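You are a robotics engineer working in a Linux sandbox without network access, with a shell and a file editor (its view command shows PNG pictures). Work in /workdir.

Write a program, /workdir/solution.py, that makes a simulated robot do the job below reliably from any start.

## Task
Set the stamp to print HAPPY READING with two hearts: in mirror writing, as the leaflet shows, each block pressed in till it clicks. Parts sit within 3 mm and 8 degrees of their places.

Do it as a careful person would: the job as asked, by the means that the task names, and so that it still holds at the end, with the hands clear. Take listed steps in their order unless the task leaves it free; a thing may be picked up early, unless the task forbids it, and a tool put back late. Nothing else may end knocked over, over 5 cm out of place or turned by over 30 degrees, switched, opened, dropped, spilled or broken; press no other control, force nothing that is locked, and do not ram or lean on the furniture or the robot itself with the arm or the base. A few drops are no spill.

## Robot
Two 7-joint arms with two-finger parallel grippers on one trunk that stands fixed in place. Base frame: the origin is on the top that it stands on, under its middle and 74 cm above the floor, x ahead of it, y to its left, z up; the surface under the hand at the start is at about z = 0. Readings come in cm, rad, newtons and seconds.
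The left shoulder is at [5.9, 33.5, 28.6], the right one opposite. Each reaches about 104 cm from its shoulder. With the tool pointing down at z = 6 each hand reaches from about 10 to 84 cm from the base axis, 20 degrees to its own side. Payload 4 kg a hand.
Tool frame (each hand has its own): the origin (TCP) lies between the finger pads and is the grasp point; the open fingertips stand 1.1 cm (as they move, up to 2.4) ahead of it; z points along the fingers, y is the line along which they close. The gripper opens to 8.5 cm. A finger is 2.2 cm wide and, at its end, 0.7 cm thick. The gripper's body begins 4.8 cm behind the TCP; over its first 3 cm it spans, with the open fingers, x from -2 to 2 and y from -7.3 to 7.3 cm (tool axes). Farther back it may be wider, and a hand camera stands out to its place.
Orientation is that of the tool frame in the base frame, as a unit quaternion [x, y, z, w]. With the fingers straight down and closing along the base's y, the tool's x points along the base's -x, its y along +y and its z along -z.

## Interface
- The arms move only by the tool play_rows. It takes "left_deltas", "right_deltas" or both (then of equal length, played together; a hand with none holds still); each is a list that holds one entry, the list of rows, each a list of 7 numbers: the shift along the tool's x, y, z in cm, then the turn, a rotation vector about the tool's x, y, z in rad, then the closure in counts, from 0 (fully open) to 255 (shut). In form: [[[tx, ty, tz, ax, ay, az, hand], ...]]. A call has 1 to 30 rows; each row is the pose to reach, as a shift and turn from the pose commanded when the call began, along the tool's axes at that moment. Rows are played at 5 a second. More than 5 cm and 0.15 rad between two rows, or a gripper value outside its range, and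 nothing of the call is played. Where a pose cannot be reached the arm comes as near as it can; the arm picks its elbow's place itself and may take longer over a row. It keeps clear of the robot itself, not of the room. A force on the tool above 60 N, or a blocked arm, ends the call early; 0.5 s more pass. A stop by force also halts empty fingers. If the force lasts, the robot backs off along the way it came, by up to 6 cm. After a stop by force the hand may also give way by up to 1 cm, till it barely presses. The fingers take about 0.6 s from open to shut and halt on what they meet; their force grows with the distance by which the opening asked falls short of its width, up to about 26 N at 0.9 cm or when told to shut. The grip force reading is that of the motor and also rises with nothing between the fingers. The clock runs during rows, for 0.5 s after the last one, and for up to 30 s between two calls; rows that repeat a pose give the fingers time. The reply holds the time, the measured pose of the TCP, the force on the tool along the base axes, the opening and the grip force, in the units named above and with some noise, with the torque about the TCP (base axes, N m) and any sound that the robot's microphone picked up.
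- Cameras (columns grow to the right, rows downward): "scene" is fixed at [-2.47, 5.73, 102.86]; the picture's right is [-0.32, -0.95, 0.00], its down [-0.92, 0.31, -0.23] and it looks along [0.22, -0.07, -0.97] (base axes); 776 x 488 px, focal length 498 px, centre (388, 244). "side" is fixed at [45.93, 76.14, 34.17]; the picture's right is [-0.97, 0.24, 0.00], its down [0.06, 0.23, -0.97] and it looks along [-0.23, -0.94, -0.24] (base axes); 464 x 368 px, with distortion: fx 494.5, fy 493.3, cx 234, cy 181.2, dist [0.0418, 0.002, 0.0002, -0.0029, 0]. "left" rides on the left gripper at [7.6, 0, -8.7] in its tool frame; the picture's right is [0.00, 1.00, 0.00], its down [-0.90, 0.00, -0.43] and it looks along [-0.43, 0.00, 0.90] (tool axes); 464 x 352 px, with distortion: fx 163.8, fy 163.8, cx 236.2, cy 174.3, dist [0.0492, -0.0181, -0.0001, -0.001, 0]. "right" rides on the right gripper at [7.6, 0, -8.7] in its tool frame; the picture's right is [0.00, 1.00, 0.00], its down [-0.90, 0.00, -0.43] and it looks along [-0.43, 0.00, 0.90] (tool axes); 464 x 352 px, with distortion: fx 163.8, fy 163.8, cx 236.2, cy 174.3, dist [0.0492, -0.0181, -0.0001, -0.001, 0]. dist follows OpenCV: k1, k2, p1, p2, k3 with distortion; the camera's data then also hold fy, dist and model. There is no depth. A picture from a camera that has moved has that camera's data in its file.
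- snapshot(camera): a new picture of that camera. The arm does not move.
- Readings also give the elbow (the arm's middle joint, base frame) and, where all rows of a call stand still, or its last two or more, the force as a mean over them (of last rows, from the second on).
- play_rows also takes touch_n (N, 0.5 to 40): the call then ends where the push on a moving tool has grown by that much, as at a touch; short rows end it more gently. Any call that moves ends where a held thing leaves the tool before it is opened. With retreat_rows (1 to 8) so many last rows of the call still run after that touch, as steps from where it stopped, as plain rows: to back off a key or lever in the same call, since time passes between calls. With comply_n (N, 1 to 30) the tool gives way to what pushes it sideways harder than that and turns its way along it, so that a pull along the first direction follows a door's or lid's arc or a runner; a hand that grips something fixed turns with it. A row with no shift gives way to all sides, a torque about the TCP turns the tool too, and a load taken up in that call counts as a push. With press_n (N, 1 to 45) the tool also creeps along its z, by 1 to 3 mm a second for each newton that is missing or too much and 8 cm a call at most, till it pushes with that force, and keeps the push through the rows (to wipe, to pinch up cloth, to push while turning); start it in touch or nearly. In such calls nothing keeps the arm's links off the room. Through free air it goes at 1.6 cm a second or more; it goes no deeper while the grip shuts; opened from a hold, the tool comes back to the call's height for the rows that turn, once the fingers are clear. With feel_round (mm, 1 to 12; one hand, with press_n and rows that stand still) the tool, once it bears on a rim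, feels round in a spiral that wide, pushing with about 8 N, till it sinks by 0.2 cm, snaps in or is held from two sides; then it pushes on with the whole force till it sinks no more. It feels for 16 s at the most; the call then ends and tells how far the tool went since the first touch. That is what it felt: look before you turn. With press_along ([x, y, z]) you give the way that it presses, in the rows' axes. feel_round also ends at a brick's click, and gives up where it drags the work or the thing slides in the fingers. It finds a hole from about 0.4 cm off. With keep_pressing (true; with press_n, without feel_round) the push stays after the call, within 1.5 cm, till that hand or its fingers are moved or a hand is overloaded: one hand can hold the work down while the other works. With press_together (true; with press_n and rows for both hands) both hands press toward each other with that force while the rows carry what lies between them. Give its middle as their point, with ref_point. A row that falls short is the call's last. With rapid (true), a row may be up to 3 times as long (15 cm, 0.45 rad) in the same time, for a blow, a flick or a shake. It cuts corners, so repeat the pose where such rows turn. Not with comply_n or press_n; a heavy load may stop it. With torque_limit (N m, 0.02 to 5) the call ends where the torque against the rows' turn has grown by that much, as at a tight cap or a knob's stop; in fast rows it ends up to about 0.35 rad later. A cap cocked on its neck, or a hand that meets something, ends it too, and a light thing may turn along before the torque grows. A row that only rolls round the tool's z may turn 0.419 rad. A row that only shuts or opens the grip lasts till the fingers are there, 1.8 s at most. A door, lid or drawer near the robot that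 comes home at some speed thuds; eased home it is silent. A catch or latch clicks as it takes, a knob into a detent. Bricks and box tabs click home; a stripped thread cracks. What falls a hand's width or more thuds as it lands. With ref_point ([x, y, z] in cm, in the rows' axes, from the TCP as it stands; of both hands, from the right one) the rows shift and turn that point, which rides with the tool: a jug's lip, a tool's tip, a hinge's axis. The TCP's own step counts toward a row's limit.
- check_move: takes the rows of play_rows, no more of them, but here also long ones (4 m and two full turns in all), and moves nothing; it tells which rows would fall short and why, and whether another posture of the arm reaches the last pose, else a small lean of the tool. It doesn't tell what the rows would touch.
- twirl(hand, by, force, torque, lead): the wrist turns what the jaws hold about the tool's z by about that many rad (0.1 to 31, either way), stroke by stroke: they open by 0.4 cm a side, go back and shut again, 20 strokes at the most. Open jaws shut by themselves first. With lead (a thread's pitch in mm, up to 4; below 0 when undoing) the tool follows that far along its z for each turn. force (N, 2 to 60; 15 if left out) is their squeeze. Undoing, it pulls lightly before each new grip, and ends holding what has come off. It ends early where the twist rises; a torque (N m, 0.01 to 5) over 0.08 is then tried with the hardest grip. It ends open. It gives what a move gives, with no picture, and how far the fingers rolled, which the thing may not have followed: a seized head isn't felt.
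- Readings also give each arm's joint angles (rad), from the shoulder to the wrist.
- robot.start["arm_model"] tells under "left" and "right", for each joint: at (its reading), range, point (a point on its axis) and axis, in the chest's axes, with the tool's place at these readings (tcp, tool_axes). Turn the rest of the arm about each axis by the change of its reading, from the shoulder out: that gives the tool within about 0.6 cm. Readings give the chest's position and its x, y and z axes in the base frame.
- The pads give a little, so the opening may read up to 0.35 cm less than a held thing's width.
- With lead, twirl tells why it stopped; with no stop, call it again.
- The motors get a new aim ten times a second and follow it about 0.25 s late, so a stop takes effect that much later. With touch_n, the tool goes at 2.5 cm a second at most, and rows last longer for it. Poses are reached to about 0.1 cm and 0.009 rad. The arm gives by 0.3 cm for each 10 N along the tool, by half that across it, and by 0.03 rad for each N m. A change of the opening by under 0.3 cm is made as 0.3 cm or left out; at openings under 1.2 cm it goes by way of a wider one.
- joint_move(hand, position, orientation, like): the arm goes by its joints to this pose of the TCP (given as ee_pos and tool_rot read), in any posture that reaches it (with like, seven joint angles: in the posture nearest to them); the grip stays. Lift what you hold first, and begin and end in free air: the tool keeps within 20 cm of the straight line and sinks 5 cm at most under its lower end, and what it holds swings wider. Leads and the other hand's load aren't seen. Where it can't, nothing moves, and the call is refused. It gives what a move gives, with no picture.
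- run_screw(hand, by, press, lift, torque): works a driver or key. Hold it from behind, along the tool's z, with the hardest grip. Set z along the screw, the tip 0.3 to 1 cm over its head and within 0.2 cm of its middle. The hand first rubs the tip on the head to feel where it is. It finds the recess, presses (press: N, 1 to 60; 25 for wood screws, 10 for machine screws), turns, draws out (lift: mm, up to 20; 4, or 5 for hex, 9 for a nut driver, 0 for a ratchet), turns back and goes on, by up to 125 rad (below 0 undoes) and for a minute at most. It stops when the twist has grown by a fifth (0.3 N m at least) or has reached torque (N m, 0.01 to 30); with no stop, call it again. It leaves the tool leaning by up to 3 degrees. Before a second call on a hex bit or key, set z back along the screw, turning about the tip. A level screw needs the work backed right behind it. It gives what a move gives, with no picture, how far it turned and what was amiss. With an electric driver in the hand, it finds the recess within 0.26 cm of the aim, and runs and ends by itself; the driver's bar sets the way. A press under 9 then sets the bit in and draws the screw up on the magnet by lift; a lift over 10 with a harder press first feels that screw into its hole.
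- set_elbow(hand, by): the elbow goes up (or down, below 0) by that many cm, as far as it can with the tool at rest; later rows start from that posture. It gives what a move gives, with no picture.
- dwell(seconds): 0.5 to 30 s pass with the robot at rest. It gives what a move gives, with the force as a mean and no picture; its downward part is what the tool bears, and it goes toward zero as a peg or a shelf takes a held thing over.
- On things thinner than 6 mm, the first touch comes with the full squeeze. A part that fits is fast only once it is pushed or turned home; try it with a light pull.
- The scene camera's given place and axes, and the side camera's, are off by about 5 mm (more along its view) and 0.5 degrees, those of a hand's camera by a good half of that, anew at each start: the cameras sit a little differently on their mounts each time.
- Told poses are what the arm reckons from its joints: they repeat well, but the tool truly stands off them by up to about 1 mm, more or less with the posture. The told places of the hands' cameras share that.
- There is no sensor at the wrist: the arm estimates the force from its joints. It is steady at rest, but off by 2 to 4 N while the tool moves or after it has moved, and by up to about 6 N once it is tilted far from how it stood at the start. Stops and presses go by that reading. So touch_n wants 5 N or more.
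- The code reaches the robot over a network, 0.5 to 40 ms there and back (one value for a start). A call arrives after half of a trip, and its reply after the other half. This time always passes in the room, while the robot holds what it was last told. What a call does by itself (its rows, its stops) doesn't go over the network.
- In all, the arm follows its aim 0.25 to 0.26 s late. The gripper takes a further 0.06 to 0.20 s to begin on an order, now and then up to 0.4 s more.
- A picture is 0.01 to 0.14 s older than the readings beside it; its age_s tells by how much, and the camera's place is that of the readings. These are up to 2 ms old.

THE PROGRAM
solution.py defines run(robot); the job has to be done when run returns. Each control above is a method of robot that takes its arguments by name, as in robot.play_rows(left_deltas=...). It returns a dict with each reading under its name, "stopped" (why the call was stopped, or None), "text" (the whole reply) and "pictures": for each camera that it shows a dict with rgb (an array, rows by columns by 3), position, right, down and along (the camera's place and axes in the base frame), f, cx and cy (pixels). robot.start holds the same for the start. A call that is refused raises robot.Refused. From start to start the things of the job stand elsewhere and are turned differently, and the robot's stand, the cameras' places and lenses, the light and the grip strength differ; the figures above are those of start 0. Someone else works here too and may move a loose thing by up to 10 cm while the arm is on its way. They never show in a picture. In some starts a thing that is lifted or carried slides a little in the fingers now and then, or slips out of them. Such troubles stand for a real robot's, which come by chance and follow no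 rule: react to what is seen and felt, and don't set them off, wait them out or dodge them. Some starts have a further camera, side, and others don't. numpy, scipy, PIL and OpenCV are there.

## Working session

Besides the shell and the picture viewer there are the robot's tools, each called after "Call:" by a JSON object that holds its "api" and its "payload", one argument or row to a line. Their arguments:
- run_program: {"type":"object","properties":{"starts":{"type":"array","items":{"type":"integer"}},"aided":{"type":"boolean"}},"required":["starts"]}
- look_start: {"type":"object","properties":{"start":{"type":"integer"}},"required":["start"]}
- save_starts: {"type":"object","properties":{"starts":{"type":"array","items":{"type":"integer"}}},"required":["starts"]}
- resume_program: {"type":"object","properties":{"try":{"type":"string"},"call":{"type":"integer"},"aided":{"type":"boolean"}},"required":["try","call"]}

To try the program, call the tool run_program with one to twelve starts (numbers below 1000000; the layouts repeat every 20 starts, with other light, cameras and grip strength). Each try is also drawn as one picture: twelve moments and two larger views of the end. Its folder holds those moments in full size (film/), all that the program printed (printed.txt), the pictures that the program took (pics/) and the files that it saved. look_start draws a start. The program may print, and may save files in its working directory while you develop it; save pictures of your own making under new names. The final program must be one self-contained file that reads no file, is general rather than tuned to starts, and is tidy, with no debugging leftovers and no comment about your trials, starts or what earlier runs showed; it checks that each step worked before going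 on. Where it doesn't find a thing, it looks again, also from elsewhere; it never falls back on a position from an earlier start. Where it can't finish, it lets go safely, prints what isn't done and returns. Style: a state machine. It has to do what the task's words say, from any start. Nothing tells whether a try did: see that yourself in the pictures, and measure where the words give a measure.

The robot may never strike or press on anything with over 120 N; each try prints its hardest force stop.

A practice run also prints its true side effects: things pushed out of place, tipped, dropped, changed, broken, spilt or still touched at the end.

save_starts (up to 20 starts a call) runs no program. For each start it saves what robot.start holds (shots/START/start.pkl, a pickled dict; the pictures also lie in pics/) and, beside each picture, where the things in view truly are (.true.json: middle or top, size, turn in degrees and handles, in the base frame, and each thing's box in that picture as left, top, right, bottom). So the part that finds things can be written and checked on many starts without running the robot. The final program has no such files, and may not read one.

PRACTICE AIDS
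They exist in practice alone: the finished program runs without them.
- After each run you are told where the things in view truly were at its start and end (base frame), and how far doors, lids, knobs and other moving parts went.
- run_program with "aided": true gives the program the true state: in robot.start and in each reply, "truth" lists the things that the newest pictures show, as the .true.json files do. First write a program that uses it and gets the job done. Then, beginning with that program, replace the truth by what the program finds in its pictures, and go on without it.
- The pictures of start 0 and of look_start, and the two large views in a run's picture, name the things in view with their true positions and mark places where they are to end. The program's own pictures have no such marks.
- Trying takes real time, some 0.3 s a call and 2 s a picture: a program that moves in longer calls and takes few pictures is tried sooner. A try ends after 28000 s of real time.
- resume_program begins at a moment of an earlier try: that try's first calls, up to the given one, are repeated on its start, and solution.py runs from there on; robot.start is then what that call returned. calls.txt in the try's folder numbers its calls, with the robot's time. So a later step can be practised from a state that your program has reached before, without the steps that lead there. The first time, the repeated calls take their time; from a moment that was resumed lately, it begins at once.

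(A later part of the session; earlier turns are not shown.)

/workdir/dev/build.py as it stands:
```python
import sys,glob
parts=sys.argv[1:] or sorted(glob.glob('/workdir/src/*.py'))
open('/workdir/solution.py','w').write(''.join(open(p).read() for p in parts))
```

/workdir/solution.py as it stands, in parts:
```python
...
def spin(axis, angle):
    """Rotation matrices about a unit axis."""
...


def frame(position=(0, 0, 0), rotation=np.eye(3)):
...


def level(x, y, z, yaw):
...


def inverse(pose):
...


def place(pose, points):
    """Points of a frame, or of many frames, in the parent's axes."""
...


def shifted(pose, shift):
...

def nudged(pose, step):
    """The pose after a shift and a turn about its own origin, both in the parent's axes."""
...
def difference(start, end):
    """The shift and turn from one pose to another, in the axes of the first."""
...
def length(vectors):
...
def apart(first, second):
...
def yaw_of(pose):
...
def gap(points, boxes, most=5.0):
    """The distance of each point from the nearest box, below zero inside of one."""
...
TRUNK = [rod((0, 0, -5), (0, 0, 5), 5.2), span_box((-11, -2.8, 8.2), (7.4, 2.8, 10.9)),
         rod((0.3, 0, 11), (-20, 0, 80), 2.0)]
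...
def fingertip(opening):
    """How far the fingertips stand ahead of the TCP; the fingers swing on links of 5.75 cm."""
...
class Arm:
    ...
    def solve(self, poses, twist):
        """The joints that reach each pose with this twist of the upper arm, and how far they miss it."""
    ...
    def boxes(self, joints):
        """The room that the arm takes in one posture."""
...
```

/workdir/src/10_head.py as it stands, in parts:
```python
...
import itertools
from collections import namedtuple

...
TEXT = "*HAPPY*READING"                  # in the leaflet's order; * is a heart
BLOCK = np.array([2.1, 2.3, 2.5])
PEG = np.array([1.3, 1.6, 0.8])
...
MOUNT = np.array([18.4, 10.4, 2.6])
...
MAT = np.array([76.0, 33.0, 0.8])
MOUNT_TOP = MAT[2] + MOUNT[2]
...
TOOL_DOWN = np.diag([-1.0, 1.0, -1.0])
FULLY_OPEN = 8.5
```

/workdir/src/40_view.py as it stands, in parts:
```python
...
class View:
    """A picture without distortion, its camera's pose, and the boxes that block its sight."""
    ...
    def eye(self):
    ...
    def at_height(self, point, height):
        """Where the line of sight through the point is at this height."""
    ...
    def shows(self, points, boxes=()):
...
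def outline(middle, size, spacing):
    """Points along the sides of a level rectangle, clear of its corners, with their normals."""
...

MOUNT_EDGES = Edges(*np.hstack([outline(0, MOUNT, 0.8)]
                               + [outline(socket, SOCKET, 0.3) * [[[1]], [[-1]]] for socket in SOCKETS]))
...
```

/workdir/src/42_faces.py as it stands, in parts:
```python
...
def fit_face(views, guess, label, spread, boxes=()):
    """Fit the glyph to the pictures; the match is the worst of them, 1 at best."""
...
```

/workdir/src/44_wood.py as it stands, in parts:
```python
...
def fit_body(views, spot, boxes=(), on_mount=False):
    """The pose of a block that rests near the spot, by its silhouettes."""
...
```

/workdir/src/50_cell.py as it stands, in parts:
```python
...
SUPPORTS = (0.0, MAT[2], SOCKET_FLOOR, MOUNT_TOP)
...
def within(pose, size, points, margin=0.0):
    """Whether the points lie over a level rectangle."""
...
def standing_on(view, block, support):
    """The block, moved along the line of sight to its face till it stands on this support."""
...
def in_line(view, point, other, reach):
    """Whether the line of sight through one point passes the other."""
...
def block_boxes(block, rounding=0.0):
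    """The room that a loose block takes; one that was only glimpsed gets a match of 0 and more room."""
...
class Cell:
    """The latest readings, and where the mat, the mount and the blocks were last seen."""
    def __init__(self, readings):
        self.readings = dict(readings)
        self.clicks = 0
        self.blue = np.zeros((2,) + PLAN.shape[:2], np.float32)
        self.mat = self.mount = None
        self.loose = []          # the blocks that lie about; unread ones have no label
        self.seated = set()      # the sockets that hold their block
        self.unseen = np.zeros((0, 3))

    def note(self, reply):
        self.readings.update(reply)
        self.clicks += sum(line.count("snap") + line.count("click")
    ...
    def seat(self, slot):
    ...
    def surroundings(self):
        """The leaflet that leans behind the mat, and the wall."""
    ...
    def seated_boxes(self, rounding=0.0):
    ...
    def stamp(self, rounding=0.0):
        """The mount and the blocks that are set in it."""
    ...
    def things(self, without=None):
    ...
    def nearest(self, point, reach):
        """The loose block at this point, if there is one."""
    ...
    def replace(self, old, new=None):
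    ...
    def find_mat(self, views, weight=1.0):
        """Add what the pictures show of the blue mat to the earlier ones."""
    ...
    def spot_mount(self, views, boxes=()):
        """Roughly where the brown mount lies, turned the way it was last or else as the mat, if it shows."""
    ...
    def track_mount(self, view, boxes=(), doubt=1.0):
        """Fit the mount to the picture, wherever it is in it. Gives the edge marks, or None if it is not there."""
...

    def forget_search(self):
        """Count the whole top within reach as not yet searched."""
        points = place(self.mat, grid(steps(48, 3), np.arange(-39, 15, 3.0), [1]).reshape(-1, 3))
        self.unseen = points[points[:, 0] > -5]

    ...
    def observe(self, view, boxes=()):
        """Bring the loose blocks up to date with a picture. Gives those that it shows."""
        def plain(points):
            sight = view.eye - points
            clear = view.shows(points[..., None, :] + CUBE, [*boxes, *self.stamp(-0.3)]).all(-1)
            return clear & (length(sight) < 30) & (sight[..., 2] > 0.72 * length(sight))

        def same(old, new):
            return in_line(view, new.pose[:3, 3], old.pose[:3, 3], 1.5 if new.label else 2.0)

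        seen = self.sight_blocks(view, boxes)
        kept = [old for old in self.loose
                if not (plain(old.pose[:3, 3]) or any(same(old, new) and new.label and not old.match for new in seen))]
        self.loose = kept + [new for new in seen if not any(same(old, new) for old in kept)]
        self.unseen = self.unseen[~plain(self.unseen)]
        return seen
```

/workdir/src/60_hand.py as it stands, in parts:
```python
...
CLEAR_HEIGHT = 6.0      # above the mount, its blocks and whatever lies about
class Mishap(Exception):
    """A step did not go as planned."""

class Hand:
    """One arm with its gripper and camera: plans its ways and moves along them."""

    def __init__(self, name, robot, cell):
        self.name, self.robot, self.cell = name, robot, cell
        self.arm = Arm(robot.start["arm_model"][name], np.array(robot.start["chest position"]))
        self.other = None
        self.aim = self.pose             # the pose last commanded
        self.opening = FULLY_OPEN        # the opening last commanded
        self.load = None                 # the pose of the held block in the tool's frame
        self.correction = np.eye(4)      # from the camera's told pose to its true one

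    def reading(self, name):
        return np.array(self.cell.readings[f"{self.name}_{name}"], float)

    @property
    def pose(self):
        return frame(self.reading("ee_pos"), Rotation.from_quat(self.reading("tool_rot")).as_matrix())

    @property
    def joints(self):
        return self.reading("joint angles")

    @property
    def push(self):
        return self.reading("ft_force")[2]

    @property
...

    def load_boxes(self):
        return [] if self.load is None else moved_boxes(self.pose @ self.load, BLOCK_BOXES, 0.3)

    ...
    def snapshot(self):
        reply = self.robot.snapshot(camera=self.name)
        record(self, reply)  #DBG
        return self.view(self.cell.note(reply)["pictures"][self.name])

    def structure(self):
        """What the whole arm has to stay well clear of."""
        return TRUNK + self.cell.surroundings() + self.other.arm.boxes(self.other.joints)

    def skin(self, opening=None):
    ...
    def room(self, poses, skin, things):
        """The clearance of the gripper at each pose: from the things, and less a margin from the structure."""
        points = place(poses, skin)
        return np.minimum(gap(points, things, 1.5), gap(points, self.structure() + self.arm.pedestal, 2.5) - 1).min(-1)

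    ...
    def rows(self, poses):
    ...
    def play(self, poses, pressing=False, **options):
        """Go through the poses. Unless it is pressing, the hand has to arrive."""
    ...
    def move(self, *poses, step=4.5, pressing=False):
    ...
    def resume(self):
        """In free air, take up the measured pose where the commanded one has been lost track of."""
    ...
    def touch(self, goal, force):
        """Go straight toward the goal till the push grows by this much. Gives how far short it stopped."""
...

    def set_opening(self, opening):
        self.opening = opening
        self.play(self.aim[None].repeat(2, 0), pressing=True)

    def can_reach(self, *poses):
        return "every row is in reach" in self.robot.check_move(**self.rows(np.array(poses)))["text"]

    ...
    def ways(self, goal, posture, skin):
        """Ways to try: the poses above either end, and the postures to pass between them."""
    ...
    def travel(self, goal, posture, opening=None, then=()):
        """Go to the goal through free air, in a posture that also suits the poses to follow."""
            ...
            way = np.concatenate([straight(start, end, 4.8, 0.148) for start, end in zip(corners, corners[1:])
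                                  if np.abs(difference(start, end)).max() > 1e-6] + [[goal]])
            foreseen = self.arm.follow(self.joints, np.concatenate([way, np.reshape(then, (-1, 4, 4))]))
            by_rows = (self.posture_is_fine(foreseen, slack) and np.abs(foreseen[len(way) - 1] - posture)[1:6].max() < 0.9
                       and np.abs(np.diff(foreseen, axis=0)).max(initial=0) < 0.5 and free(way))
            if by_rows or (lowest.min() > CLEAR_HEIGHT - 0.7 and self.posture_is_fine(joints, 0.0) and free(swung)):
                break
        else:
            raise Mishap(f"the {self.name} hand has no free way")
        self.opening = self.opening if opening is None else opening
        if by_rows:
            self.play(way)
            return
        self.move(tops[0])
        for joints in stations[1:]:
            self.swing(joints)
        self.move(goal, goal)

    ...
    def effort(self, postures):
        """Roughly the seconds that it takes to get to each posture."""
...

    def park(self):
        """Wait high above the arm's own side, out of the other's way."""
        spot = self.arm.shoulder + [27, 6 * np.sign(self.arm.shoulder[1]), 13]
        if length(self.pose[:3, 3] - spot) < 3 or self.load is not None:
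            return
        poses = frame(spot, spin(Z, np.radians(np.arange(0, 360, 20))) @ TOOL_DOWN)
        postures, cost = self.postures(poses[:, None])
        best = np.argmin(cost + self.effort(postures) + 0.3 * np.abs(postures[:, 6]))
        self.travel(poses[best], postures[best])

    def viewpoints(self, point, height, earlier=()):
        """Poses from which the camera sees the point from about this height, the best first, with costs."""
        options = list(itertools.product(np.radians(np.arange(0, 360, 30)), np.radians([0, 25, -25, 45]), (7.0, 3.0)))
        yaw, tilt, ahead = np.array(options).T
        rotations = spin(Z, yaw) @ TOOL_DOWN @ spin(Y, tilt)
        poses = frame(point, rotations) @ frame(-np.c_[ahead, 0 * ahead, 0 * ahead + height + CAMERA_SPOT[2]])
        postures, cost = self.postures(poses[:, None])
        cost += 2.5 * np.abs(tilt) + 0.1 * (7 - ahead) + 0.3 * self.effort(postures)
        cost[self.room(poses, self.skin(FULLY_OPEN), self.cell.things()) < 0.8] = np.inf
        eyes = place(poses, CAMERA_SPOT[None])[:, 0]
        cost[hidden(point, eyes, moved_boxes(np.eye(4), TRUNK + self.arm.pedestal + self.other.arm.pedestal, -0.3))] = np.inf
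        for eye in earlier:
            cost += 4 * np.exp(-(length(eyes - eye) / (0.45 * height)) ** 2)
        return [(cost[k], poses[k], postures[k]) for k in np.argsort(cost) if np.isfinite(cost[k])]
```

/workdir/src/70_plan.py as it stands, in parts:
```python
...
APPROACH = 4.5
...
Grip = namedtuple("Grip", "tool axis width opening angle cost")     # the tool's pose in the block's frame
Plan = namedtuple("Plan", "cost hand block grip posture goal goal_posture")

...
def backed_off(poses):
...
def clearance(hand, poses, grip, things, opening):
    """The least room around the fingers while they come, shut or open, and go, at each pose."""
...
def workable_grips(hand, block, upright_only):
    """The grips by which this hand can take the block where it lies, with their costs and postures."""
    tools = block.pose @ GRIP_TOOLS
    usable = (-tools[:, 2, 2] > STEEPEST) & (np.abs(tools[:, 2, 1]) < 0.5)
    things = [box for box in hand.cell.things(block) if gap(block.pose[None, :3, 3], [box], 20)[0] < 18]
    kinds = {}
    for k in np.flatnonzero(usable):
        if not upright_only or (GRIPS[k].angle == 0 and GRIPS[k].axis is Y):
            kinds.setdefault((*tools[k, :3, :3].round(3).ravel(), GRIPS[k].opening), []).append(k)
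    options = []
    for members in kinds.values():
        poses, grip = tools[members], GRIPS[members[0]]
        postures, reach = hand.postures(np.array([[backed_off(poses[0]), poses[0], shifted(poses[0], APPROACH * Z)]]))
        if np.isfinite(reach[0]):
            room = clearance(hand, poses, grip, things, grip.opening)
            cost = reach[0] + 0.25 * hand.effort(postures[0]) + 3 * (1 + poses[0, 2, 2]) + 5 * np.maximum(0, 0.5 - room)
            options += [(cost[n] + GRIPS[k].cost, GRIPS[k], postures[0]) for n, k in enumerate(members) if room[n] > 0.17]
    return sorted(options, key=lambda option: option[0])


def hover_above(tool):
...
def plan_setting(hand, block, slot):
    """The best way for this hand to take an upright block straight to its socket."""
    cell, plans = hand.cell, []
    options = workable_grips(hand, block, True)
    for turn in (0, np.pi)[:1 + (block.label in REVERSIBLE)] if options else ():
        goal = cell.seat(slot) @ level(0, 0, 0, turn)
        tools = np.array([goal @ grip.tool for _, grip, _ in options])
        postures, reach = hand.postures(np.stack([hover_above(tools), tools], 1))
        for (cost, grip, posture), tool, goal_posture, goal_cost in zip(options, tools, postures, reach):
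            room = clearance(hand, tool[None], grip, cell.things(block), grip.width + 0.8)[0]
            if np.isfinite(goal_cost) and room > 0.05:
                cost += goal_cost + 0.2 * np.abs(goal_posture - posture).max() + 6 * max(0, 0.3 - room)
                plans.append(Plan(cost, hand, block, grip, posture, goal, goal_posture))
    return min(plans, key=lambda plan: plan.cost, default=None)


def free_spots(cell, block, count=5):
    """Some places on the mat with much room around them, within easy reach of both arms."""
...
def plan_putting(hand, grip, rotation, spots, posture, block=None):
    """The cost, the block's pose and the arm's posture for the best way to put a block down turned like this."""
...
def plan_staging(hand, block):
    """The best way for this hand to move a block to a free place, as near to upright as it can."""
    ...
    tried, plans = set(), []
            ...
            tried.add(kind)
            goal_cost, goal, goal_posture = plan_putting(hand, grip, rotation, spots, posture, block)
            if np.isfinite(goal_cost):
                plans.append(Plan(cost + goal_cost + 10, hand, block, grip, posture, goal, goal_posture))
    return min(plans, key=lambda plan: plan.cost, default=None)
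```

View /workdir/runs/009_start23/film.png

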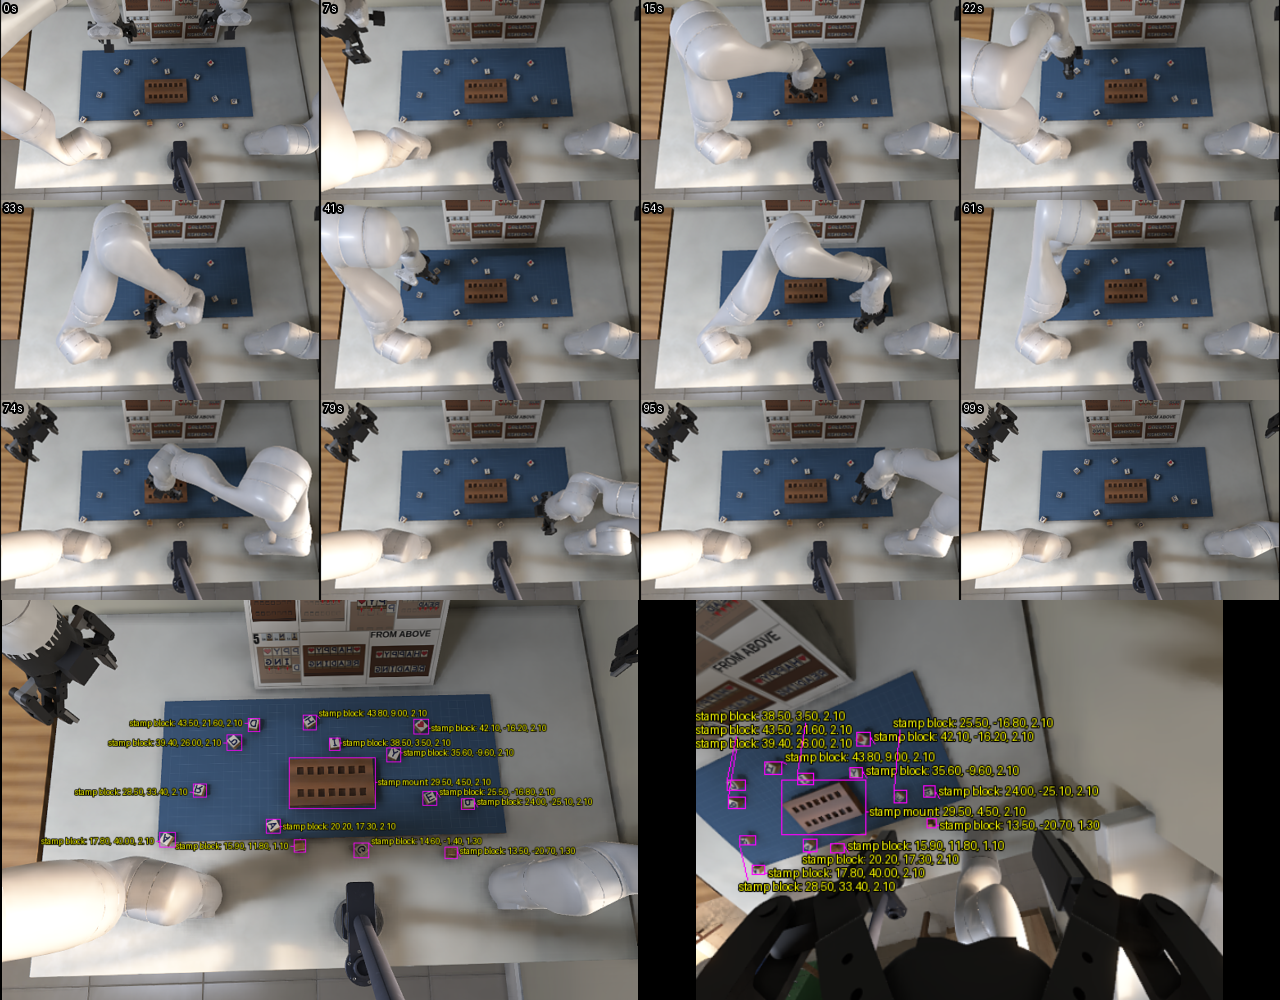

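```bash
cd /workdir && df -h . | tail -1 && ls runs/009_start23/pics | head -5 && python3 - <<'E'
s=open('src/60_hand.py').read()
s=s.replace('''        self.correction = np.eye(4)      #''','''        self.parking_spot = self.arm.shoulder + [27, 6 * np.sign(self.arm.shoulder[1]), 19]
        self.parking = self.arm.solve(frame(self.parking_spot, TOOL_DOWN)[None], np.zeros(1))[0][0]
        self.correction = np.eye(4)      #''')
s=s.replace('''        """What the whole arm has to stay well clear of."""
        return TRUNK + self.cell.surroundings() + self.other.arm.boxes(self.other.joints)''','''        """What the whole arm has to stay well clear of; the other arm parks before this one works."""
        other = self.other
        return TRUNK + self.cell.surroundings() + other.arm.boxes(other.joints if other.parked else other.parking)''')
s=s.replace('''    def load_boxes(self):''','''    @property
    def parked(self):
        return length(self.pose[:3, 3] - self.parking_spot) < 3

    def load_boxes(self):''')
a=s.index('    def park(self):'); b=s.index('    def viewpoints(')
s=s[:a]+'''    def park(self):
        """Wait high above the arm's own side, out of the other's way."""
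        if not self.parked:
            poses = frame(self.parking_spot, spin(Z, np.radians(np.arange(0, 360, 20))) @ TOOL_DOWN)
            postures, cost = self.postures(poses[:, None])
            best = np.argmin(cost + self.effort(postures) + 0.5 * np.abs(postures[:, 6]))
            self.travel(poses[best], postures[best])

'''+s[b:]
s=s.replace("gap(points, self.structure() + self.arm.pedestal, 2.5) - 1).min(-1)","gap(points, self.structure() + self.arm.pedestal, 2.5) - 0.5).min(-1)")
s=s.replace('''    def set_opening(self, opening):''','''    def steer(self, goal):
        """A small step to the goal that makes up for what the hand is off its aim."""
        self.play((goal @ inverse(self.pose) @ self.aim)[None])

    def press(self, limit):
        """Push down step by step till it clicks or the push has grown to the limit, then ease off."""
        rest, clicks = self.push, self.cell.clicks
        try:
            for _ in range(16):
                if self.cell.clicks > clicks or self.push - rest > limit:
                    break
                self.move(shifted(self.aim, -0.3 * Z), step=0.16, pressing=True)
                log('  press z %.2f push %.1f' % (self.pose[2, 3], self.push - rest), self.cell.clicks - clicks)  #DBG
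        finally:
            self.move(shifted(self.aim, (self.pose[2, 3] - self.aim[2, 3]) * Z), step=0.6, pressing=True)

    def feel_round(self):
        """Bear lightly on a rim and feel round for the hole."""
        self.cell.note(self.robot.play_rows(**self.rows(self.aim[None].repeat(5, 0)), press_n=10, feel_round=3))
        log('  feel', self.cell.readings['text'][:300])  #DBG
        self.aim = self.pose

    def set_opening(self, opening):''')
s=s.replace("            self.play(way)\n            return","            self.play(np.concatenate([way, [goal]]))\n            return")
open('src/60_hand.py','w').write(s)

s=open('src/40_view.py').read()
s=s.replace("outline(0, MOUNT, 0.8)","outline(0, MOUNT, 0.4)")
open('src/40_view.py','w').write(s)

s=open('src/50_cell.py').read()
s=s.replace('''        self.unseen = np.zeros((0, 3))
''','''        self.unseen = np.zeros((0, 3))
        self.last_seen = {}      # by label
        self.failed_tools = []   # poses at which a grip went wrong
''')
s=s.replace('''        self.unseen = self.unseen[~plain(self.unseen)]
''','''        self.unseen = self.unseen[~plain(self.unseen)]
        self.last_seen.update({block.label: block.pose[:3, 3] for block in self.loose})
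''')
s=s.replace('''    def forget_search(self):''','''    def shows_mount(self, view, boxes):
        points = place(self.mount, MOUNT_EDGES.points)
        return (view.shows(points, [*boxes, *self.seated_boxes(0.3)]) & (length(points - view.eye) < 30)).sum() > 80

    def read_seat(self, view, slot):
        """How well the picture shows the right glyph, the right way round, in this socket."""
        reading = fit_face([view], self.seat(slot), TEXT[slot], [0.1, 0.1, 0, 0, 0, 0.05])
        log('  seat', slot, '%.2f' % reading.match, difference(self.seat(slot), reading.pose)[[0, 1, 5]])  #DBG
        return reading.match * (apart(reading.pose, self.seat(slot)) < 0.2)

    def forget_search(self):''')
open('src/50_cell.py','w').write(s)

s=open('src/70_plan.py').read()
s=s.replace('''Plan = namedtuple("Plan", "cost hand block grip posture goal goal_posture")''','''Plan = namedtuple("Plan", "cost hand grip posture in_seat rest")    # it ends in the seat or else put to rest''')
s=s.replace('''        goal = cell.seat(slot) @ level(0, 0, 0, turn)
        tools = np.array([goal @ grip.tool for _, grip, _ in options])''','''        in_seat = level(0, 0, 0, turn)
        tools = np.array([cell.seat(slot) @ in_seat @ grip.tool for _, grip, _ in options])''')
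s=s.replace("Plan(cost, hand, block, grip, posture, goal, goal_posture)","Plan(cost, hand, grip, posture, in_seat, None)")
s=s.replace('''            goal_cost, goal, goal_posture = plan_putting(hand, grip, rotation, spots, posture, block)''','''            goal_cost = plan_putting(hand, grip, rotation, spots, posture, block)[0]''')
s=s.replace("Plan(cost + goal_cost + 10, hand, block, grip, posture, goal, goal_posture)","Plan(cost + goal_cost + 10, hand, grip, posture, None, rotation)")
s=s.replace('''            options += [''','''            for failed in hand.cell.failed_tools:
                cost += 4 * (np.abs(difference(failed, poses)) < [0.5, 0.5, 0.5, 0.1, 0.1, 0.1]).all(1)
            options += [''')
open('src/70_plan.py','w').write(s)
E
cat > src/15_dbg.py <<'E'
import pickle, time  #DBG
np.set_printoptions(precision=2, suppress=True, linewidth=170)  #DBG
LOG, SHOTS, CELL = [], [], []  #DBG
def log(*a):  #DBG
    open('log.txt', 'a').write('%6.1f ' % (CELL[0].readings['clock'] if CELL else 0) + ' '.join(str(x) for x in a) + '\n')  #DBG
def record(hand, reply):  #DBG
    c = hand.cell; p = dict(reply['pictures'][hand.name]); rgb = p.pop('rgb'); n = len(SHOTS)  #DBG
    cv2.imwrite('s%03d.png' % n, rgb[:, :, ::-1]); SHOTS.append(1); log('  shot', n)  #DBG
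    pickle.dump(dict(cam=hand.name, p=p, pose=hand.pose, width=hand.width, corr=hand.correction, load=hand.load, mat=c.mat, mount=c.mount, seated=set(c.seated), loose=[tuple(b) for b in c.loose], joints={h.name: h.joints for h in (hand, hand.other)}, truth=reply.get('truth')), open('s%03d.pkl' % n, 'wb'))  #DBG
E
cat > src/80_job.py <<'E'


# ---------------------------------------------------------------- the job

MOST_MISHAPS = 60
MOST_TRIES = 14          # for one socket


class Job:
    """The state machine. Each state is a method that returns the next; a mishap leads to recover."""

    def __init__(self, robot):
        self.robot, self.cell = robot, Cell(robot.start)
        CELL.append(self.cell)  #DBG
        self.hands = [Hand(name, robot, self.cell) for name in ("left", "right")]
        self.hands[0].other, self.hands[1].other = self.hands[::-1]
        self.hand = self.hands[0]
        self.uncalibrated = list(self.hands)
        self.mount_is_lost = False
        self.slot = self.block = self.plan = None
        self.views = []                  # of the block that is being taken
        self.search_eyes = []            # where the camera has searched from
        self.searches, self.tries, self.regrips = Counter(), Counter(), Counter()     # by socket
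        self.clicks = 0                  # heard before the block went in
        self.unpressed = set()           # sockets whose block has not clicked

    def run(self):
        state, mishaps = self.locate, 0
        while state is not None:
            log(state.__name__, self.hand.name, self.slot)  #DBG
            try:
                state = state()
            except (Mishap, self.robot.Refused) as mishap:
                print(f"{state.__name__}: {mishap}")
                log('MISHAP', mishap)  #DBG
                mishaps += 1
                state = self.recover if mishaps < MOST_MISHAPS else None
        self.finish()

    # ------------------------------------------------------------ looking

    def use(self, hand):
        self.hand = hand.other
        hand.other.park()
        self.hand = hand

    def see(self):
        """Take a picture with the working hand and note what it shows."""
        view, held = self.hand.snapshot(), self.hand.load_boxes()
        if self.cell.shows_mount(view, held) or self.mount_is_lost:
            self.mount_is_lost = self.cell.track_mount(view, held) is None
            if self.mount_is_lost: log('  MOUNT LOST')  #DBG
        return view, self.cell.observe(view, held)

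    def look(self, point, height, earlier=(), hands=None):
        """See the point from above, with the hand that gets there best."""
        options = [(cost + 1.5 * (hand is not self.hand), hand, pose, posture)
                   for hand in hands or self.hands for cost, pose, posture in hand.viewpoints(point, height, earlier)[:3]]
        for _, hand, pose, posture in sorted(options, key=lambda option: option[0]):
            self.use(hand)
            try:
                hand.travel(pose, posture, FULLY_OPEN if hand.load is None else None)
            except NoWay:
                continue
            return self.see()
        raise Mishap("no hand can look there")

    def scene_view(self, picture):
        return View(picture, blinds=TRUNK + [box for hand in self.hands for box in hand.arm.boxes(hand.joints)])

    def locate(self):
        """Find the mat and the mount roughly; failing that, look again from higher up."""
        pictures = self.robot.start["pictures"]
        for _ in range(3):
            views = [self.scene_view(pictures["scene"])] + [hand.view(pictures[hand.name]) for hand in self.hands]
            if self.cell.find_mat(views, 0.05):
                self.cell.mount = self.cell.spot_mount(views)
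            if self.cell.mount is not None:
                self.cell.forget_search()
                return self.calibrate
            for hand in self.hands:
                hand.move(nudged(hand.aim, [-3, 3 * np.sign(hand.arm.shoulder[1]), 4, 0, 0, 0.2]))
            pictures = {name: self.robot.snapshot(camera=name)["pictures"][name] for name in ("scene", "left", "right")}
        print("The mat and the mount were not found.")
        return None

    def calibrate(self):
        """Learn how a hand's camera sits on it, from the mount seen with the wrist turned three ways."""
        hand, cell, views, marks = self.uncalibrated[0], self.cell, [], []
        self.use(hand)
        for roll in np.array([1.7, 0, -1.7]) * np.sign(hand.joints[6] + 1e-9):
            poses = frame(cell.mount[:3, 3] + 6.5 * Z, spin(Z, np.radians(np.arange(0, 360, 15))) @ TOOL_DOWN) @ frame(-2.5 * X)
            postures, cost = hand.postures(poses[:, None])
            best = np.argmin(cost + 3 * np.abs(postures[:, 6] - roll))
            if np.isinf(cost[best]):
                poses = shifted(poses, 6 * (poses[0, :3, 3] - hand.arm.shoulder) * [1, 1, 0] / 20)
                postures, cost = hand.postures(poses[:, None])
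                best = np.argmin(cost + 3 * np.abs(postures[:, 6] - roll))
            hand.travel(poses[best], postures[best], FULLY_OPEN)
            views.append(hand.snapshot())
            marks.append(cell.track_mount(views[-1], doubt=6))
            self.mount_is_lost = marks[-1] is None
            if self.mount_is_lost:
                raise Mishap("the mount is not where it was seen")
        correction, mount, miss = calibrate(views, marks, level(*cell.mount[:2, 3], MOUNT_TOP, yaw_of(cell.mount)))
        log('  calibration', difference(np.eye(4), correction)[:3], '%.2f' % miss)  #DBG
        if miss > 0.4:
            raise Mishap("the views of the mount do not agree")
        hand.correction, cell.mount = correction, mount
        self.uncalibrated.remove(hand)
        for view in views:
            view.pose = view.told @ correction
        cell.find_mat(views)
        for view in views:
            cell.observe(view)
        return self.choose

    def find_mount(self):
        """Look for the mount from several sides, and with the scene camera."""
        eyes = []
        for height in (24, 28, 20, 30):
            view, _ = self.look(self.cell.mount[:3, 3], height, eyes, [self.hand])
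            if not self.mount_is_lost:
                return self.choose if self.hand.load is None else self.carry
            eyes.append(view.eye)
            guess = self.cell.spot_mount([view, self.scene_view(self.robot.snapshot(camera="scene")["pictures"]["scene"])])
            self.cell.mount = self.cell.mount if guess is None else guess
        raise Mishap("the mount was not found")

    def search(self):
        """Look at a part of the top that has not been seen lately, near where the wanted block was last."""
        cell = self.cell
        if not len(cell.unseen) or (self.searches[self.slot] == 0 and self.search_eyes):
            cell.forget_search()
        self.searches[self.slot] += 1
        clue = cell.last_seen.get(TEXT[self.slot]) if cell.seated or self.tries else None
        worth = (length(cell.unseen[:, None] - cell.unseen) < 12).sum(1) - 0.2 * length(cell.unseen - self.hand.pose[:3, 3])
        worth -= 0.5 * length(cell.unseen - cell.mat[:3, 3] + 8 * X) if clue is None else 2 * length(cell.unseen - clue)
        point = cell.unseen[worth.argmax()]
        cell.unseen = cell.unseen[length(cell.unseen - point) > 5]
        view, _ = self.look(point, 23, self.search_eyes)
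        self.search_eyes.append(view.eye)
        cell.find_mat([view])
        log('  search', point, len(cell.loose), ''.join(b.label or '?' for b in cell.loose))  #DBG
        return self.choose

    # ------------------------------------------------------------ taking a block

    def choose(self):
        """Decide on the next socket, and on the block to handle for it."""
        cell = self.cell
        if self.mount_is_lost:
            return self.find_mount
        if self.uncalibrated:
            return self.calibrate
        open_slots = [slot for slot in range(len(TEXT))
                      if slot not in cell.seated and self.tries[slot] < MOST_TRIES and self.searches[slot] < 45]
        if not open_slots:
            return self.review
        self.slot = open_slots[0]
        if len(cell.loose) + len(cell.seated) < len(TEXT) and len(self.search_eyes) < 8 and not self.tries:
            return self.search
        on_mount = [block for block in cell.loose if within(cell.mount, MOUNT, block.pose[:3, 3], 0.3)]
        wanted = [block for block in cell.loose if block.label == TEXT[self.slot]]
        unread = [block for block in cell.loose if block.label is None]
        if not (on_mount or wanted or unread):
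            return self.search
        self.block = min(on_mount or wanted or unread, key=lambda block: apart(block.pose, cell.mount)
                         + 30 * sum(apart(block.pose, tool) < 4 for tool in cell.failed_tools))
        return self.inspect

    def best_plan(self, block):
        """Straight to the socket if the block is the wanted one and can go there, or else to a free place."""
        for wanted in (True, False):
            if wanted and block.label != TEXT[self.slot]:
                continue
            plans = [plan_setting(hand, block, self.slot) if wanted else plan_staging(hand, block) for hand in self.hands]
            if any(plans):
                return min(filter(None, plans), key=lambda plan: plan.cost + 1.5 * (plan.hand is not self.hand))
        return None

    def spot_block(self, view, seen):
        """Take the block that the picture shows at the chosen one's place as the chosen one."""
        point = self.block.pose[:3, 3]
        there = [block for block in seen if in_line(view, block.pose[:3, 3], point, 2.2)]
        block = min(there, key=lambda block: length(view.at_height(block.pose[:3, 3], point[2]) - point), default=None)
        self.cell.replace(self.cell.nearest(point if block is None else block.pose[:3, 3], 1.4), block)
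        self.block = block
        return block is not None

    def others(self, rounding):
        return self.cell.stamp(rounding) + [box for block in self.cell.loose if block is not self.block
                                            for box in block_boxes(block, rounding)]

    def update_block(self, block):
        self.cell.replace(self.block, block)
        self.block = block

    def inspect(self):
        """Look at the chosen block from straight above, from more sides if its face is not up, and plan."""
        cell, self.views = self.cell, []
        plan = self.best_plan(self.block) if self.block.label else None
        hands = [plan.hand] if plan else None
        for _ in range(3):
            view, seen = self.look(self.block.pose[:3, 3], 15, [view.eye for view in self.views], hands)
            self.views.append(view)
            if not self.spot_block(view, seen):
                print("A block is not where it was seen.")
                self.searches[self.slot] += self.searches[self.slot] > 0
                return self.choose
            if self.block.label:
                break
            if len(self.views) > 1:
                point = self.block.pose[:3, 3]
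                support = cell.support(point)
                body = fit_body(self.views, point * [1, 1, 0] + support * Z, self.others(0.15), support > MAT[2])
                log('  body %.2f tilt %.0f' % (body.match, np.degrees(np.arccos(np.clip(body.pose[2, 2], -1, 1)))), body.pose[:3, 3])  #DBG
                if body.match > (0.88 if len(self.views) < 3 else 0.7):
                    self.update_block(body)
                    break
        else:
            self.update_block(None)
            raise Mishap("what looked like a block is none")
        log('  block', self.block.label, '%.2f' % self.block.match, self.block.pose[:3, 3])  #DBG
        if self.block.label not in (None, TEXT[self.slot]) and not within(cell.mount, MOUNT, self.block.pose[:3, 3], 0.3):
            return self.choose
        return self.decide

    def decide(self):
        """Plan the grip; where there is none, clear the nearest neighbour away first."""
        self.tries[self.slot] += 1
        self.plan = self.best_plan(self.block)
        if self.plan is not None:
            log('  plan', self.plan.hand.name, 'cost %.1f' % self.plan.cost, 'set' if self.plan.rest is None else 'stage', 'angle', self.plan.grip.angle, 'open %.1f' % self.plan.grip.opening)  #DBG
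            return self.approach
        self.cell.failed_tools.append(self.block.pose)
        raise Mishap("there is no way to take the block")

    def measure(self, view):
        """The chosen block's pose by the earlier pictures and this one."""
        block, views = self.block, self.views + [view]
        if block.label is None:
            support = self.cell.support(block.pose[:3, 3])
            return fit_body(views, block.pose[:3, 3] * [1, 1, 0] + support * Z, self.others(0.15), support > MAT[2])
        fits = [fit_face(views[-2:], standing_on(views[-2], block, support).pose, block.label, [0.3, 0.3, 0.1, 0, 0, 0.1])
                for support in SUPPORTS]
        return max(fits, key=lambda fit: fit.match)

    def approach(self):
        """Go to just short of the block, and see that it still lies as planned with room around it."""
        hand, grip, planned = self.plan.hand, self.plan.grip, self.block
        self.use(hand)
        tool = planned.pose @ grip.tool
        self.cell.failed_tools.append(tool)
        hand.travel(backed_off(tool), self.plan.posture, grip.opening, [tool, shifted(tool, APPROACH * Z)])
        view, seen = self.see()
        self.block = self.cell.nearest(planned.pose[:3, 3], 1.6)
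        self.update_block(planned)
        block = self.measure(view)
        shift, turn = np.split(difference(planned.pose, block.pose), 2)
        log('  near %.2f' % block.match, shift, turn, 'z %.2f' % block.pose[2, 3])  #DBG
        if block.match < (0.8 if block.label else 0.7):
            self.cell.failed_tools.pop()
            self.spot_block(view, seen)
            raise Mishap("the block does not lie as it did")
        if block.label or length(turn) < 0.2:
            self.update_block(block)
        tool = self.block.pose @ grip.tool
        if clearance(hand, tool[None], grip, self.cell.things(self.block), grip.opening)[0] < 0.05 or not hand.can_reach(tool):
            return self.decide
        return self.grasp

    def grasp(self):
        hand, grip, block = self.hand, self.plan.grip, self.block
        tool = block.pose @ grip.tool
        if apart(hand.aim, backed_off(tool)) > 0.2:
            hand.move(backed_off(tool))
        if hand.touch(tool, 12) > 0.35:
            raise Mishap("the fingers met something on their way")
        hand.set_opening(0.0)
        log('  width %.2f' % hand.width, 'off', difference(tool, hand.pose))  #DBG
        if abs(hand.width - BLOCK[:2].mean()) > 0.4:
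            raise Mishap("the fingers did not close on the block")
        hand.load = frame((inverse(hand.pose) @ block.pose)[:3, 3] * [1, 0, 1], grip.tool[:3, :3].T)
        self.cell.replace(block)
        self.cell.failed_tools.pop()
        hand.move(shifted(hand.aim, 2.5 * Z))
        return self.carry

    # ------------------------------------------------------------ putting it down or in

    def check_hold(self):
        if self.hand.width < 1.5:
            raise Mishap("the block slipped out")

    def carry(self):
        """Bring the held block to above its socket."""
        hand = self.hand
        self.check_hold()
        if self.plan.in_seat is None:
            return self.put_down
        tool = self.seated_tool()
        postures, cost = hand.postures(np.array([[hover_above(tool), tool]]))
        if np.isinf(cost[0]):
            return self.put_down
        hand.travel(hover_above(tool), postures[0], then=[tool])
        return self.align

    def put_down(self):
        """Put the held block on a free place of the mat."""
        hand, grip, cell = self.hand, self.plan.grip, self.cell
        self.check_hold()
        rest = np.eye(3) if self.plan.rest is None else self.plan.rest
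        self.plan = self.plan._replace(in_seat=None)
        cost, goal, posture = plan_putting(hand, grip, rest, free_spots(cell, None), hand.joints)
        if np.isinf(cost):
            raise Mishap("there is no place to put the block")
        tool = goal @ inverse(hand.load)
        hand.travel(shifted(tool, APPROACH * Z), posture, then=[tool, backed_off(tool)])
        self.see()
        if self.mount_is_lost:
            return self.find_mount
        if hand.room(tool[None], hand.skin(), cell.things()[2:])[0] < 0.4:
            raise Mishap("the place for the block is taken")
        short = hand.touch(tool, 6)
        log('  put', goal[:3, 3], 'short %.2f' % short, 'push %.1f' % hand.push)  #DBG
        if short > 0.9:
            raise Mishap("the block met something on its way down")
        self.check_hold()
        hand.let_go()
        hand.move(backed_off(hand.aim))
        self.block = Reading(0, None, frame(goal[:3, 3]))
        cell.replace(None, self.block)
        return self.inspect

    def seated_tool(self):
        return self.cell.seat(self.slot) @ self.plan.in_seat @ inverse(self.hand.load)

    def slip(self, view):
        """How far the picture shows the held block from where it was gripped."""
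        held = self.hand.pose @ self.hand.load
        reading = fit_face([view], held, self.block.label, [0.3, 0.3, 0, 0, 0, 0.1])
        shift = (reading.pose[:3, 3] - held[:3, 3]) @ self.hand.pose[:3, :3]
        log('  held %.2f' % reading.match, np.round(shift * 10, 2), 'mm', 'width %.2f' % self.hand.width)  #DBG
        return length(shift) if reading.match > 0.8 else np.inf

    def align(self):
        """See that neither the block nor the mount has moved, and bring the peg down to just above the socket."""
        hand, cell = self.hand, self.cell
        for lowered in (False, True):
            self.check_hold()
            view, planned = hand.snapshot(), self.seated_tool()
            self.mount_is_lost = cell.track_mount(view, hand.load_boxes()) is None
            tool = self.seated_tool()
            log('  mount', difference(planned, tool), self.mount_is_lost)  #DBG
            if self.mount_is_lost or np.abs(difference(planned, tool) * [1, 1, 1, 5, 5, 5]).max() > (0.2 if lowered else 0.6):
                raise Mishap("the mount has moved")
            if self.slip(view) > 0.12:
                self.plan = self.plan._replace(in_seat=None)
                raise Mishap("the block has slid in the fingers")
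            if not lowered:
                aside = -0.1 * cell.mount[:3, 0] * (self.slot - 1 in cell.seated and self.slot + 1 not in cell.seated)
                hand.steer(shifted(hover_above(tool), aside - 0.5 * Z))
                if hand.touch(shifted(hand.aim, (MOUNT_TOP + 1.0 - CLEAR_HEIGHT) * Z), 8) > 0.3:
                    raise Mishap("the block met something above its socket")
        return self.insert

    def insert(self):
        """Lower the peg into the socket and press till it clicks."""
        hand, tool = self.hand, self.seated_tool()
        self.clicks = self.cell.clicks
        for height in (0.3, 0.13):
            hand.steer(shifted(tool, (PEG[2] + height) * Z))
            log('  steer', difference(tool, hand.pose))  #DBG
        hand.move(shifted(hand.aim, -0.55 * Z), step=0.2, pressing=True)
        log('  enter', difference(tool, hand.pose), 'lag %.2f push %.1f' % (hand.pose[2, 3] - hand.aim[2, 3], hand.push))  #DBG
        if hand.pose[2, 3] - hand.aim[2, 3] > 0.2:
            hand.feel_round()
            if hand.pose[2, 3] - tool[2, 3] > PEG[2] - 0.25:
                self.plan = self.plan._replace(in_seat=None)
                raise Mishap("the peg did not find its socket")
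        self.cell.seated.add(self.slot)
        self.unpressed.add(self.slot)
        try:
            if self.cell.clicks == self.clicks:
                hand.press(17)
        finally:
            hand.let_go()
        hand.move(hover_above(tool))
        return self.confirm

    def confirm(self):
        """See that the block sits in its socket; if it has not clicked, it is to be pressed from above."""
        cell = self.cell
        if cell.clicks > self.clicks:
            self.unpressed.discard(self.slot)
        view, _ = self.see()
        if cell.read_seat(view, self.slot) < 0.8:
            view, _ = self.look(cell.seat(self.slot)[:3, 3], 15, hands=[self.hand])
            if cell.read_seat(view, self.slot) < 0.8:
                cell.seated.discard(self.slot)
                self.unpressed.discard(self.slot)
                cell.observe(view)
                raise Mishap("the block is not in its socket")
        return self.press_home if self.slot in self.unpressed else self.choose

    def press_home(self):
        """Press on the block's face with shut fingers."""
        hand, cell = self.hand, self.cell
        tools = cell.seat(self.slot) @ frame((BLOCK[2] / 2 + fingertip(0)) * Z, spin(Z, [0, np.pi]) @ TOOL_DOWN)
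        postures, cost = hand.postures(np.stack([shifted(tools, 2 * Z), tools], 1))
        best = np.argmin(cost + hand.effort(postures))
        hand.travel(shifted(tools[best], 2 * Z), postures[best], 0.0, [tools[best]])
        self.see()
        if self.mount_is_lost or apart(cell.seat(self.slot) @ frame((BLOCK[2] / 2 + fingertip(0)) * Z), tools[best]) > 0.3:
            raise Mishap("the mount has moved")
        hand.move(shifted(tools[best], 0.3 * Z))
        hand.press(47)
        self.unpressed.discard(self.slot)
        hand.opening = 3.0
        hand.move(shifted(tools[best], 2.5 * Z))
        return self.confirm

    # ------------------------------------------------------------ ending and recovering

    def review(self):
        """Read the whole stamp once more; a socket that does not show its block is done again."""
        cell, doubtful, eyes = self.cell, set(self.cell.seated), []
        for _ in range(3):
            if doubtful:
                view, _ = self.look(np.mean([cell.seat(slot)[:3, 3] for slot in doubtful], 0), 17, eyes)
                if self.mount_is_lost:
                    return self.find_mount
                doubtful = {slot for slot in doubtful if cell.read_seat(view, slot) < 0.8}
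                eyes.append(view.eye)
        cell.seated -= doubtful
        return self.choose if doubtful else None

    def recover(self):
        """Get clear of whatever the hand is at, and take up the job again."""
        hand, cell = self.hand, self.cell
        if cell.mount is None:
            return self.locate
        if hand.load is not None and hand.width < 1.5:
            cell.last_seen[TEXT[self.slot]] = hand.pose[:3, 3] * [1, 1, 0]
            self.searches[self.slot] = 0
            hand.load = None
        if hand.load is None and hand.opening == 0 and hand.width > 1:
            hand.let_go()
        hand.withdraw()
        if hand.load is not None:
            return self.find_mount if self.mount_is_lost else self.carry
        return self.confirm if self.slot in self.unpressed and not self.mount_is_lost else self.choose

    def finish(self):
        """Let go of anything still held, clear the hands away, and tell what is not done."""
        steps = [self.put_down] * (self.hand.load is not None) + [self.hand.withdraw, self.hand.park]
        for step in steps if self.cell.mount is not None else ():
            try:
                step()
            except (Mishap, self.robot.Refused) as mishap:
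                print(f"finish: {mishap}")
        missing = [f"{TEXT[slot]} (socket {slot + 1})" for slot in range(len(TEXT))
                   if slot not in self.cell.seated or slot in self.unpressed]
        print("Not done: " + ", ".join(missing) if missing else "The stamp is set.")


def run(robot):
    Job(robot).run()
E
python3 - <<'E'
s=open('/workdir/src/60_hand.py').read()
s=s.replace('''class Hand:''','''class NoWay(Mishap):
    """The hand has not moved, because no free way was found."""


class Hand:''')
s=s.replace('raise Mishap(f"the {self.name} hand has no free way")','raise NoWay(f"the {self.name} hand has no free way")')
s=s.replace('''    def can_reach(self''','''    def let_go(self):
        self.load = None
        self.set_opening(min(FULLY_OPEN, max(self.width, BLOCK[0]) + 0.8))

    def withdraw(self):
        """Back away from the things: empty fingers along their length, a held block straight up."""
        self.resume()
        depth = CLEAR_HEIGHT - place(self.pose, self.skin())[:, 2].min()
        if depth > 0.2:
            away = Z if self.load is not None else -self.pose[:3, 2]
            self.move(shifted(self.aim, min(depth, 4.5) * away), step=2.0, pressing=True)

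    def can_reach(self''')
s=s.replace('''        cost[self.room(poses, self.skin(FULLY_OPEN), self.cell.things()) < 0.8] = np.inf''','''        cost[self.room(poses, self.skin(FULLY_OPEN), self.cell.things()) < 1.0] = np.inf''')
open('/workdir/src/60_hand.py','w').write(s)
s=open('/workdir/src/10_head.py').read()
s=s.replace("from collections import namedtuple","from collections import Counter, namedtuple")
open('/workdir/src/10_head.py','w').write(s)
open('/workdir/dev/build.py','w').write('''import sys,glob
args=[a for a in sys.argv[1:] if a!='final']
text=''.join(open(p).read() for p in args or sorted(glob.glob('/workdir/src/*.py')))
if 'final' in sys.argv: text=''.join(l for l in text.splitlines(True) if '#DBG' not in l)
open('/workdir/solution.py','w').write(text)
''')
E
python3 dev/build.py && python3 -m pyflakes solution.py 2>&1 | head; python3 -c "import solution"; wc -l solution.py
```

```text
/dev/vda        252G  1.8G   80G   3% /
000_left.json
000_left.png
000_right.json
000_right.png
000_scene.json
python3.13: No module named pyflakes
1710 solution.py
```

Call:
{"api": "run_program", "payload": {
  "starts": [11]
}}

```text
start 11: the program ran to its end; ended at 1355 s after 925 calls; force stops 0; side effects: none; picture: runs/010_start11/film.png
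truly, at the start (base frame, cm): stamp mount middle [29.5, -5.5, 2.1], turned -90.0 degrees; stamp block middle [27.5, -17.2, 2.1], turned 83.0 degrees; stamp block middle [41.8, -3.9, 2.1], turned 115.0 degrees; stamp block middle [23.1, 28.1, 2.1], turned 117.0 degrees; stamp block middle [37.3, -1.1, 2.1], turned 162.0 degrees; stamp block middle [19.1, -23.7, 2.1], turned -89.0 degrees; stamp block middle [40.0, 7.7, 2.1], turned 121.0 degrees; stamp block middle [20.5, -5.7, 2.1], turned -168.0 degrees; stamp block middle [26.2, 18.8, 2.1], turned 119.0 degrees; stamp block middle [18.2, -36.6, 2.1], turned -1.0 degrees; stamp block middle [10.4, -13.3, 1.3], turned 3.0 degrees; stamp block middle [33.2, -22.5, 2.1], turned 81.0 degrees; stamp block middle [38.2, -9.8, 2.1], turned -43.0 degrees; stamp block middle [10.0, -7.6, 1.3], turned 119.0 degrees; stamp block middle [7.3, -21.5, 1.3], turned 120.0 degrees; greeting stamp leaflet middle [63.0, -6.7, 13.3], turned -90.0 degrees
truly, at the end (base frame, cm): stamp mount middle [29.5, -5.5, 2.1], turned -90.0 degrees; stamp block middle [27.5, -17.2, 2.1], turned 83.0 degrees; stamp block middle [41.8, -3.9, 2.1], turned 115.0 degrees; stamp block middle [23.1, 28.1, 2.1], turned 117.0 degrees; stamp block middle [37.3, -1.1, 2.1], turned 162.0 degrees; stamp block middle [19.1, -23.7, 2.1], turned -89.0 degrees; stamp block middle [40.0, 7.7, 2.1], turned 121.0 degrees; stamp block middle [38.0, 18.5, 2.1], turned -120.0 degrees; stamp block middle [26.2, 18.8, 2.1], turned 119.0 degrees; stamp block middle [18.2, -36.6, 2.1], turned -1.0 degrees; stamp block middle [10.4, -13.3, 1.3], turned 3.0 degrees; stamp block middle [33.2, -22.5, 2.1], turned 81.0 degrees; stamp block middle [38.2, -9.8, 2.1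], turned -43.0 degrees; stamp block middle [10.0, -7.6, 1.3], turned 119.0 degrees; stamp block middle [7.3, -21.5, 1.3], turned 120.0 degrees
 the block has slid in the fingers
align: the block has slid in the fingers
align: the block has slid in the fingers
align: the block has slid in the fingers
align: the block has slid in the fingers
align: the block has slid in the fingers
align: the block has slid in the fingers
align: the block has slid in the fingers
align: the block has slid in the fingers
align: the block has slid in the fingers
align: the block has slid in the fingers
align: the block has slid in the fingers
align: the block has slid in the fingers
align: the block has slid in the fingers
align: the block has slid in the fingers
align: the block has slid in the fingers
align: the block has slid in the fingers
align: the block has slid in the fingers
align: the block has slid in the fingers
align: the block has slid in the fingers
align: the block has slid in the fingers
align: the block has slid in the fingers
align: the block has slid in the fingers
align: the block has slid in the fingers
align: the block has slid in the fingers
align: the block has slid in the fingers
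align: the block has slid in the fingers
align: the block has slid in the fingers
align: the block has slid in the fingers
align: the block has slid in the fingers
align: the block has slid in the fingers
align: the block has slid in the fingers
align: the block has slid in the fingers
align: the block has slid in the fingers
align: the block has slid in the fingers
align: the block has slid in the fingers
align: the block has slid in the fingers
align: the block has slid in the fingers
align: the block has slid in the fingers
align: the block has slid in the fingers
align: the block has slid in the fingers
align: the block has slid in the fingers
align: the block has slid in the fingers
align: the block has slid in the fingers
align: the block has slid in the fingers
align: the block has slid in the fingers
align: the block has slid in the fingers
align: the block has slid in the fingers
align: the block has slid in the fingers
align: the block has slid in the fingers
align: the block has slid in the fingers
align: the block has slid in the fingers
align: the block has slid in the fingers
align: the block has slid in the fingers
align: the block has slid in the fingers
align: the block has slid in the fingers
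Not done: * (socket 1), H (socket 2), A (socket 3), P (socket 4), P (socket 5), Y (socket 6), * (socket 7), R (socket 8), E (socket 9), A (socket 10), D (socket 11), I (socket 12), N (socket 13), G (socket 14)
```

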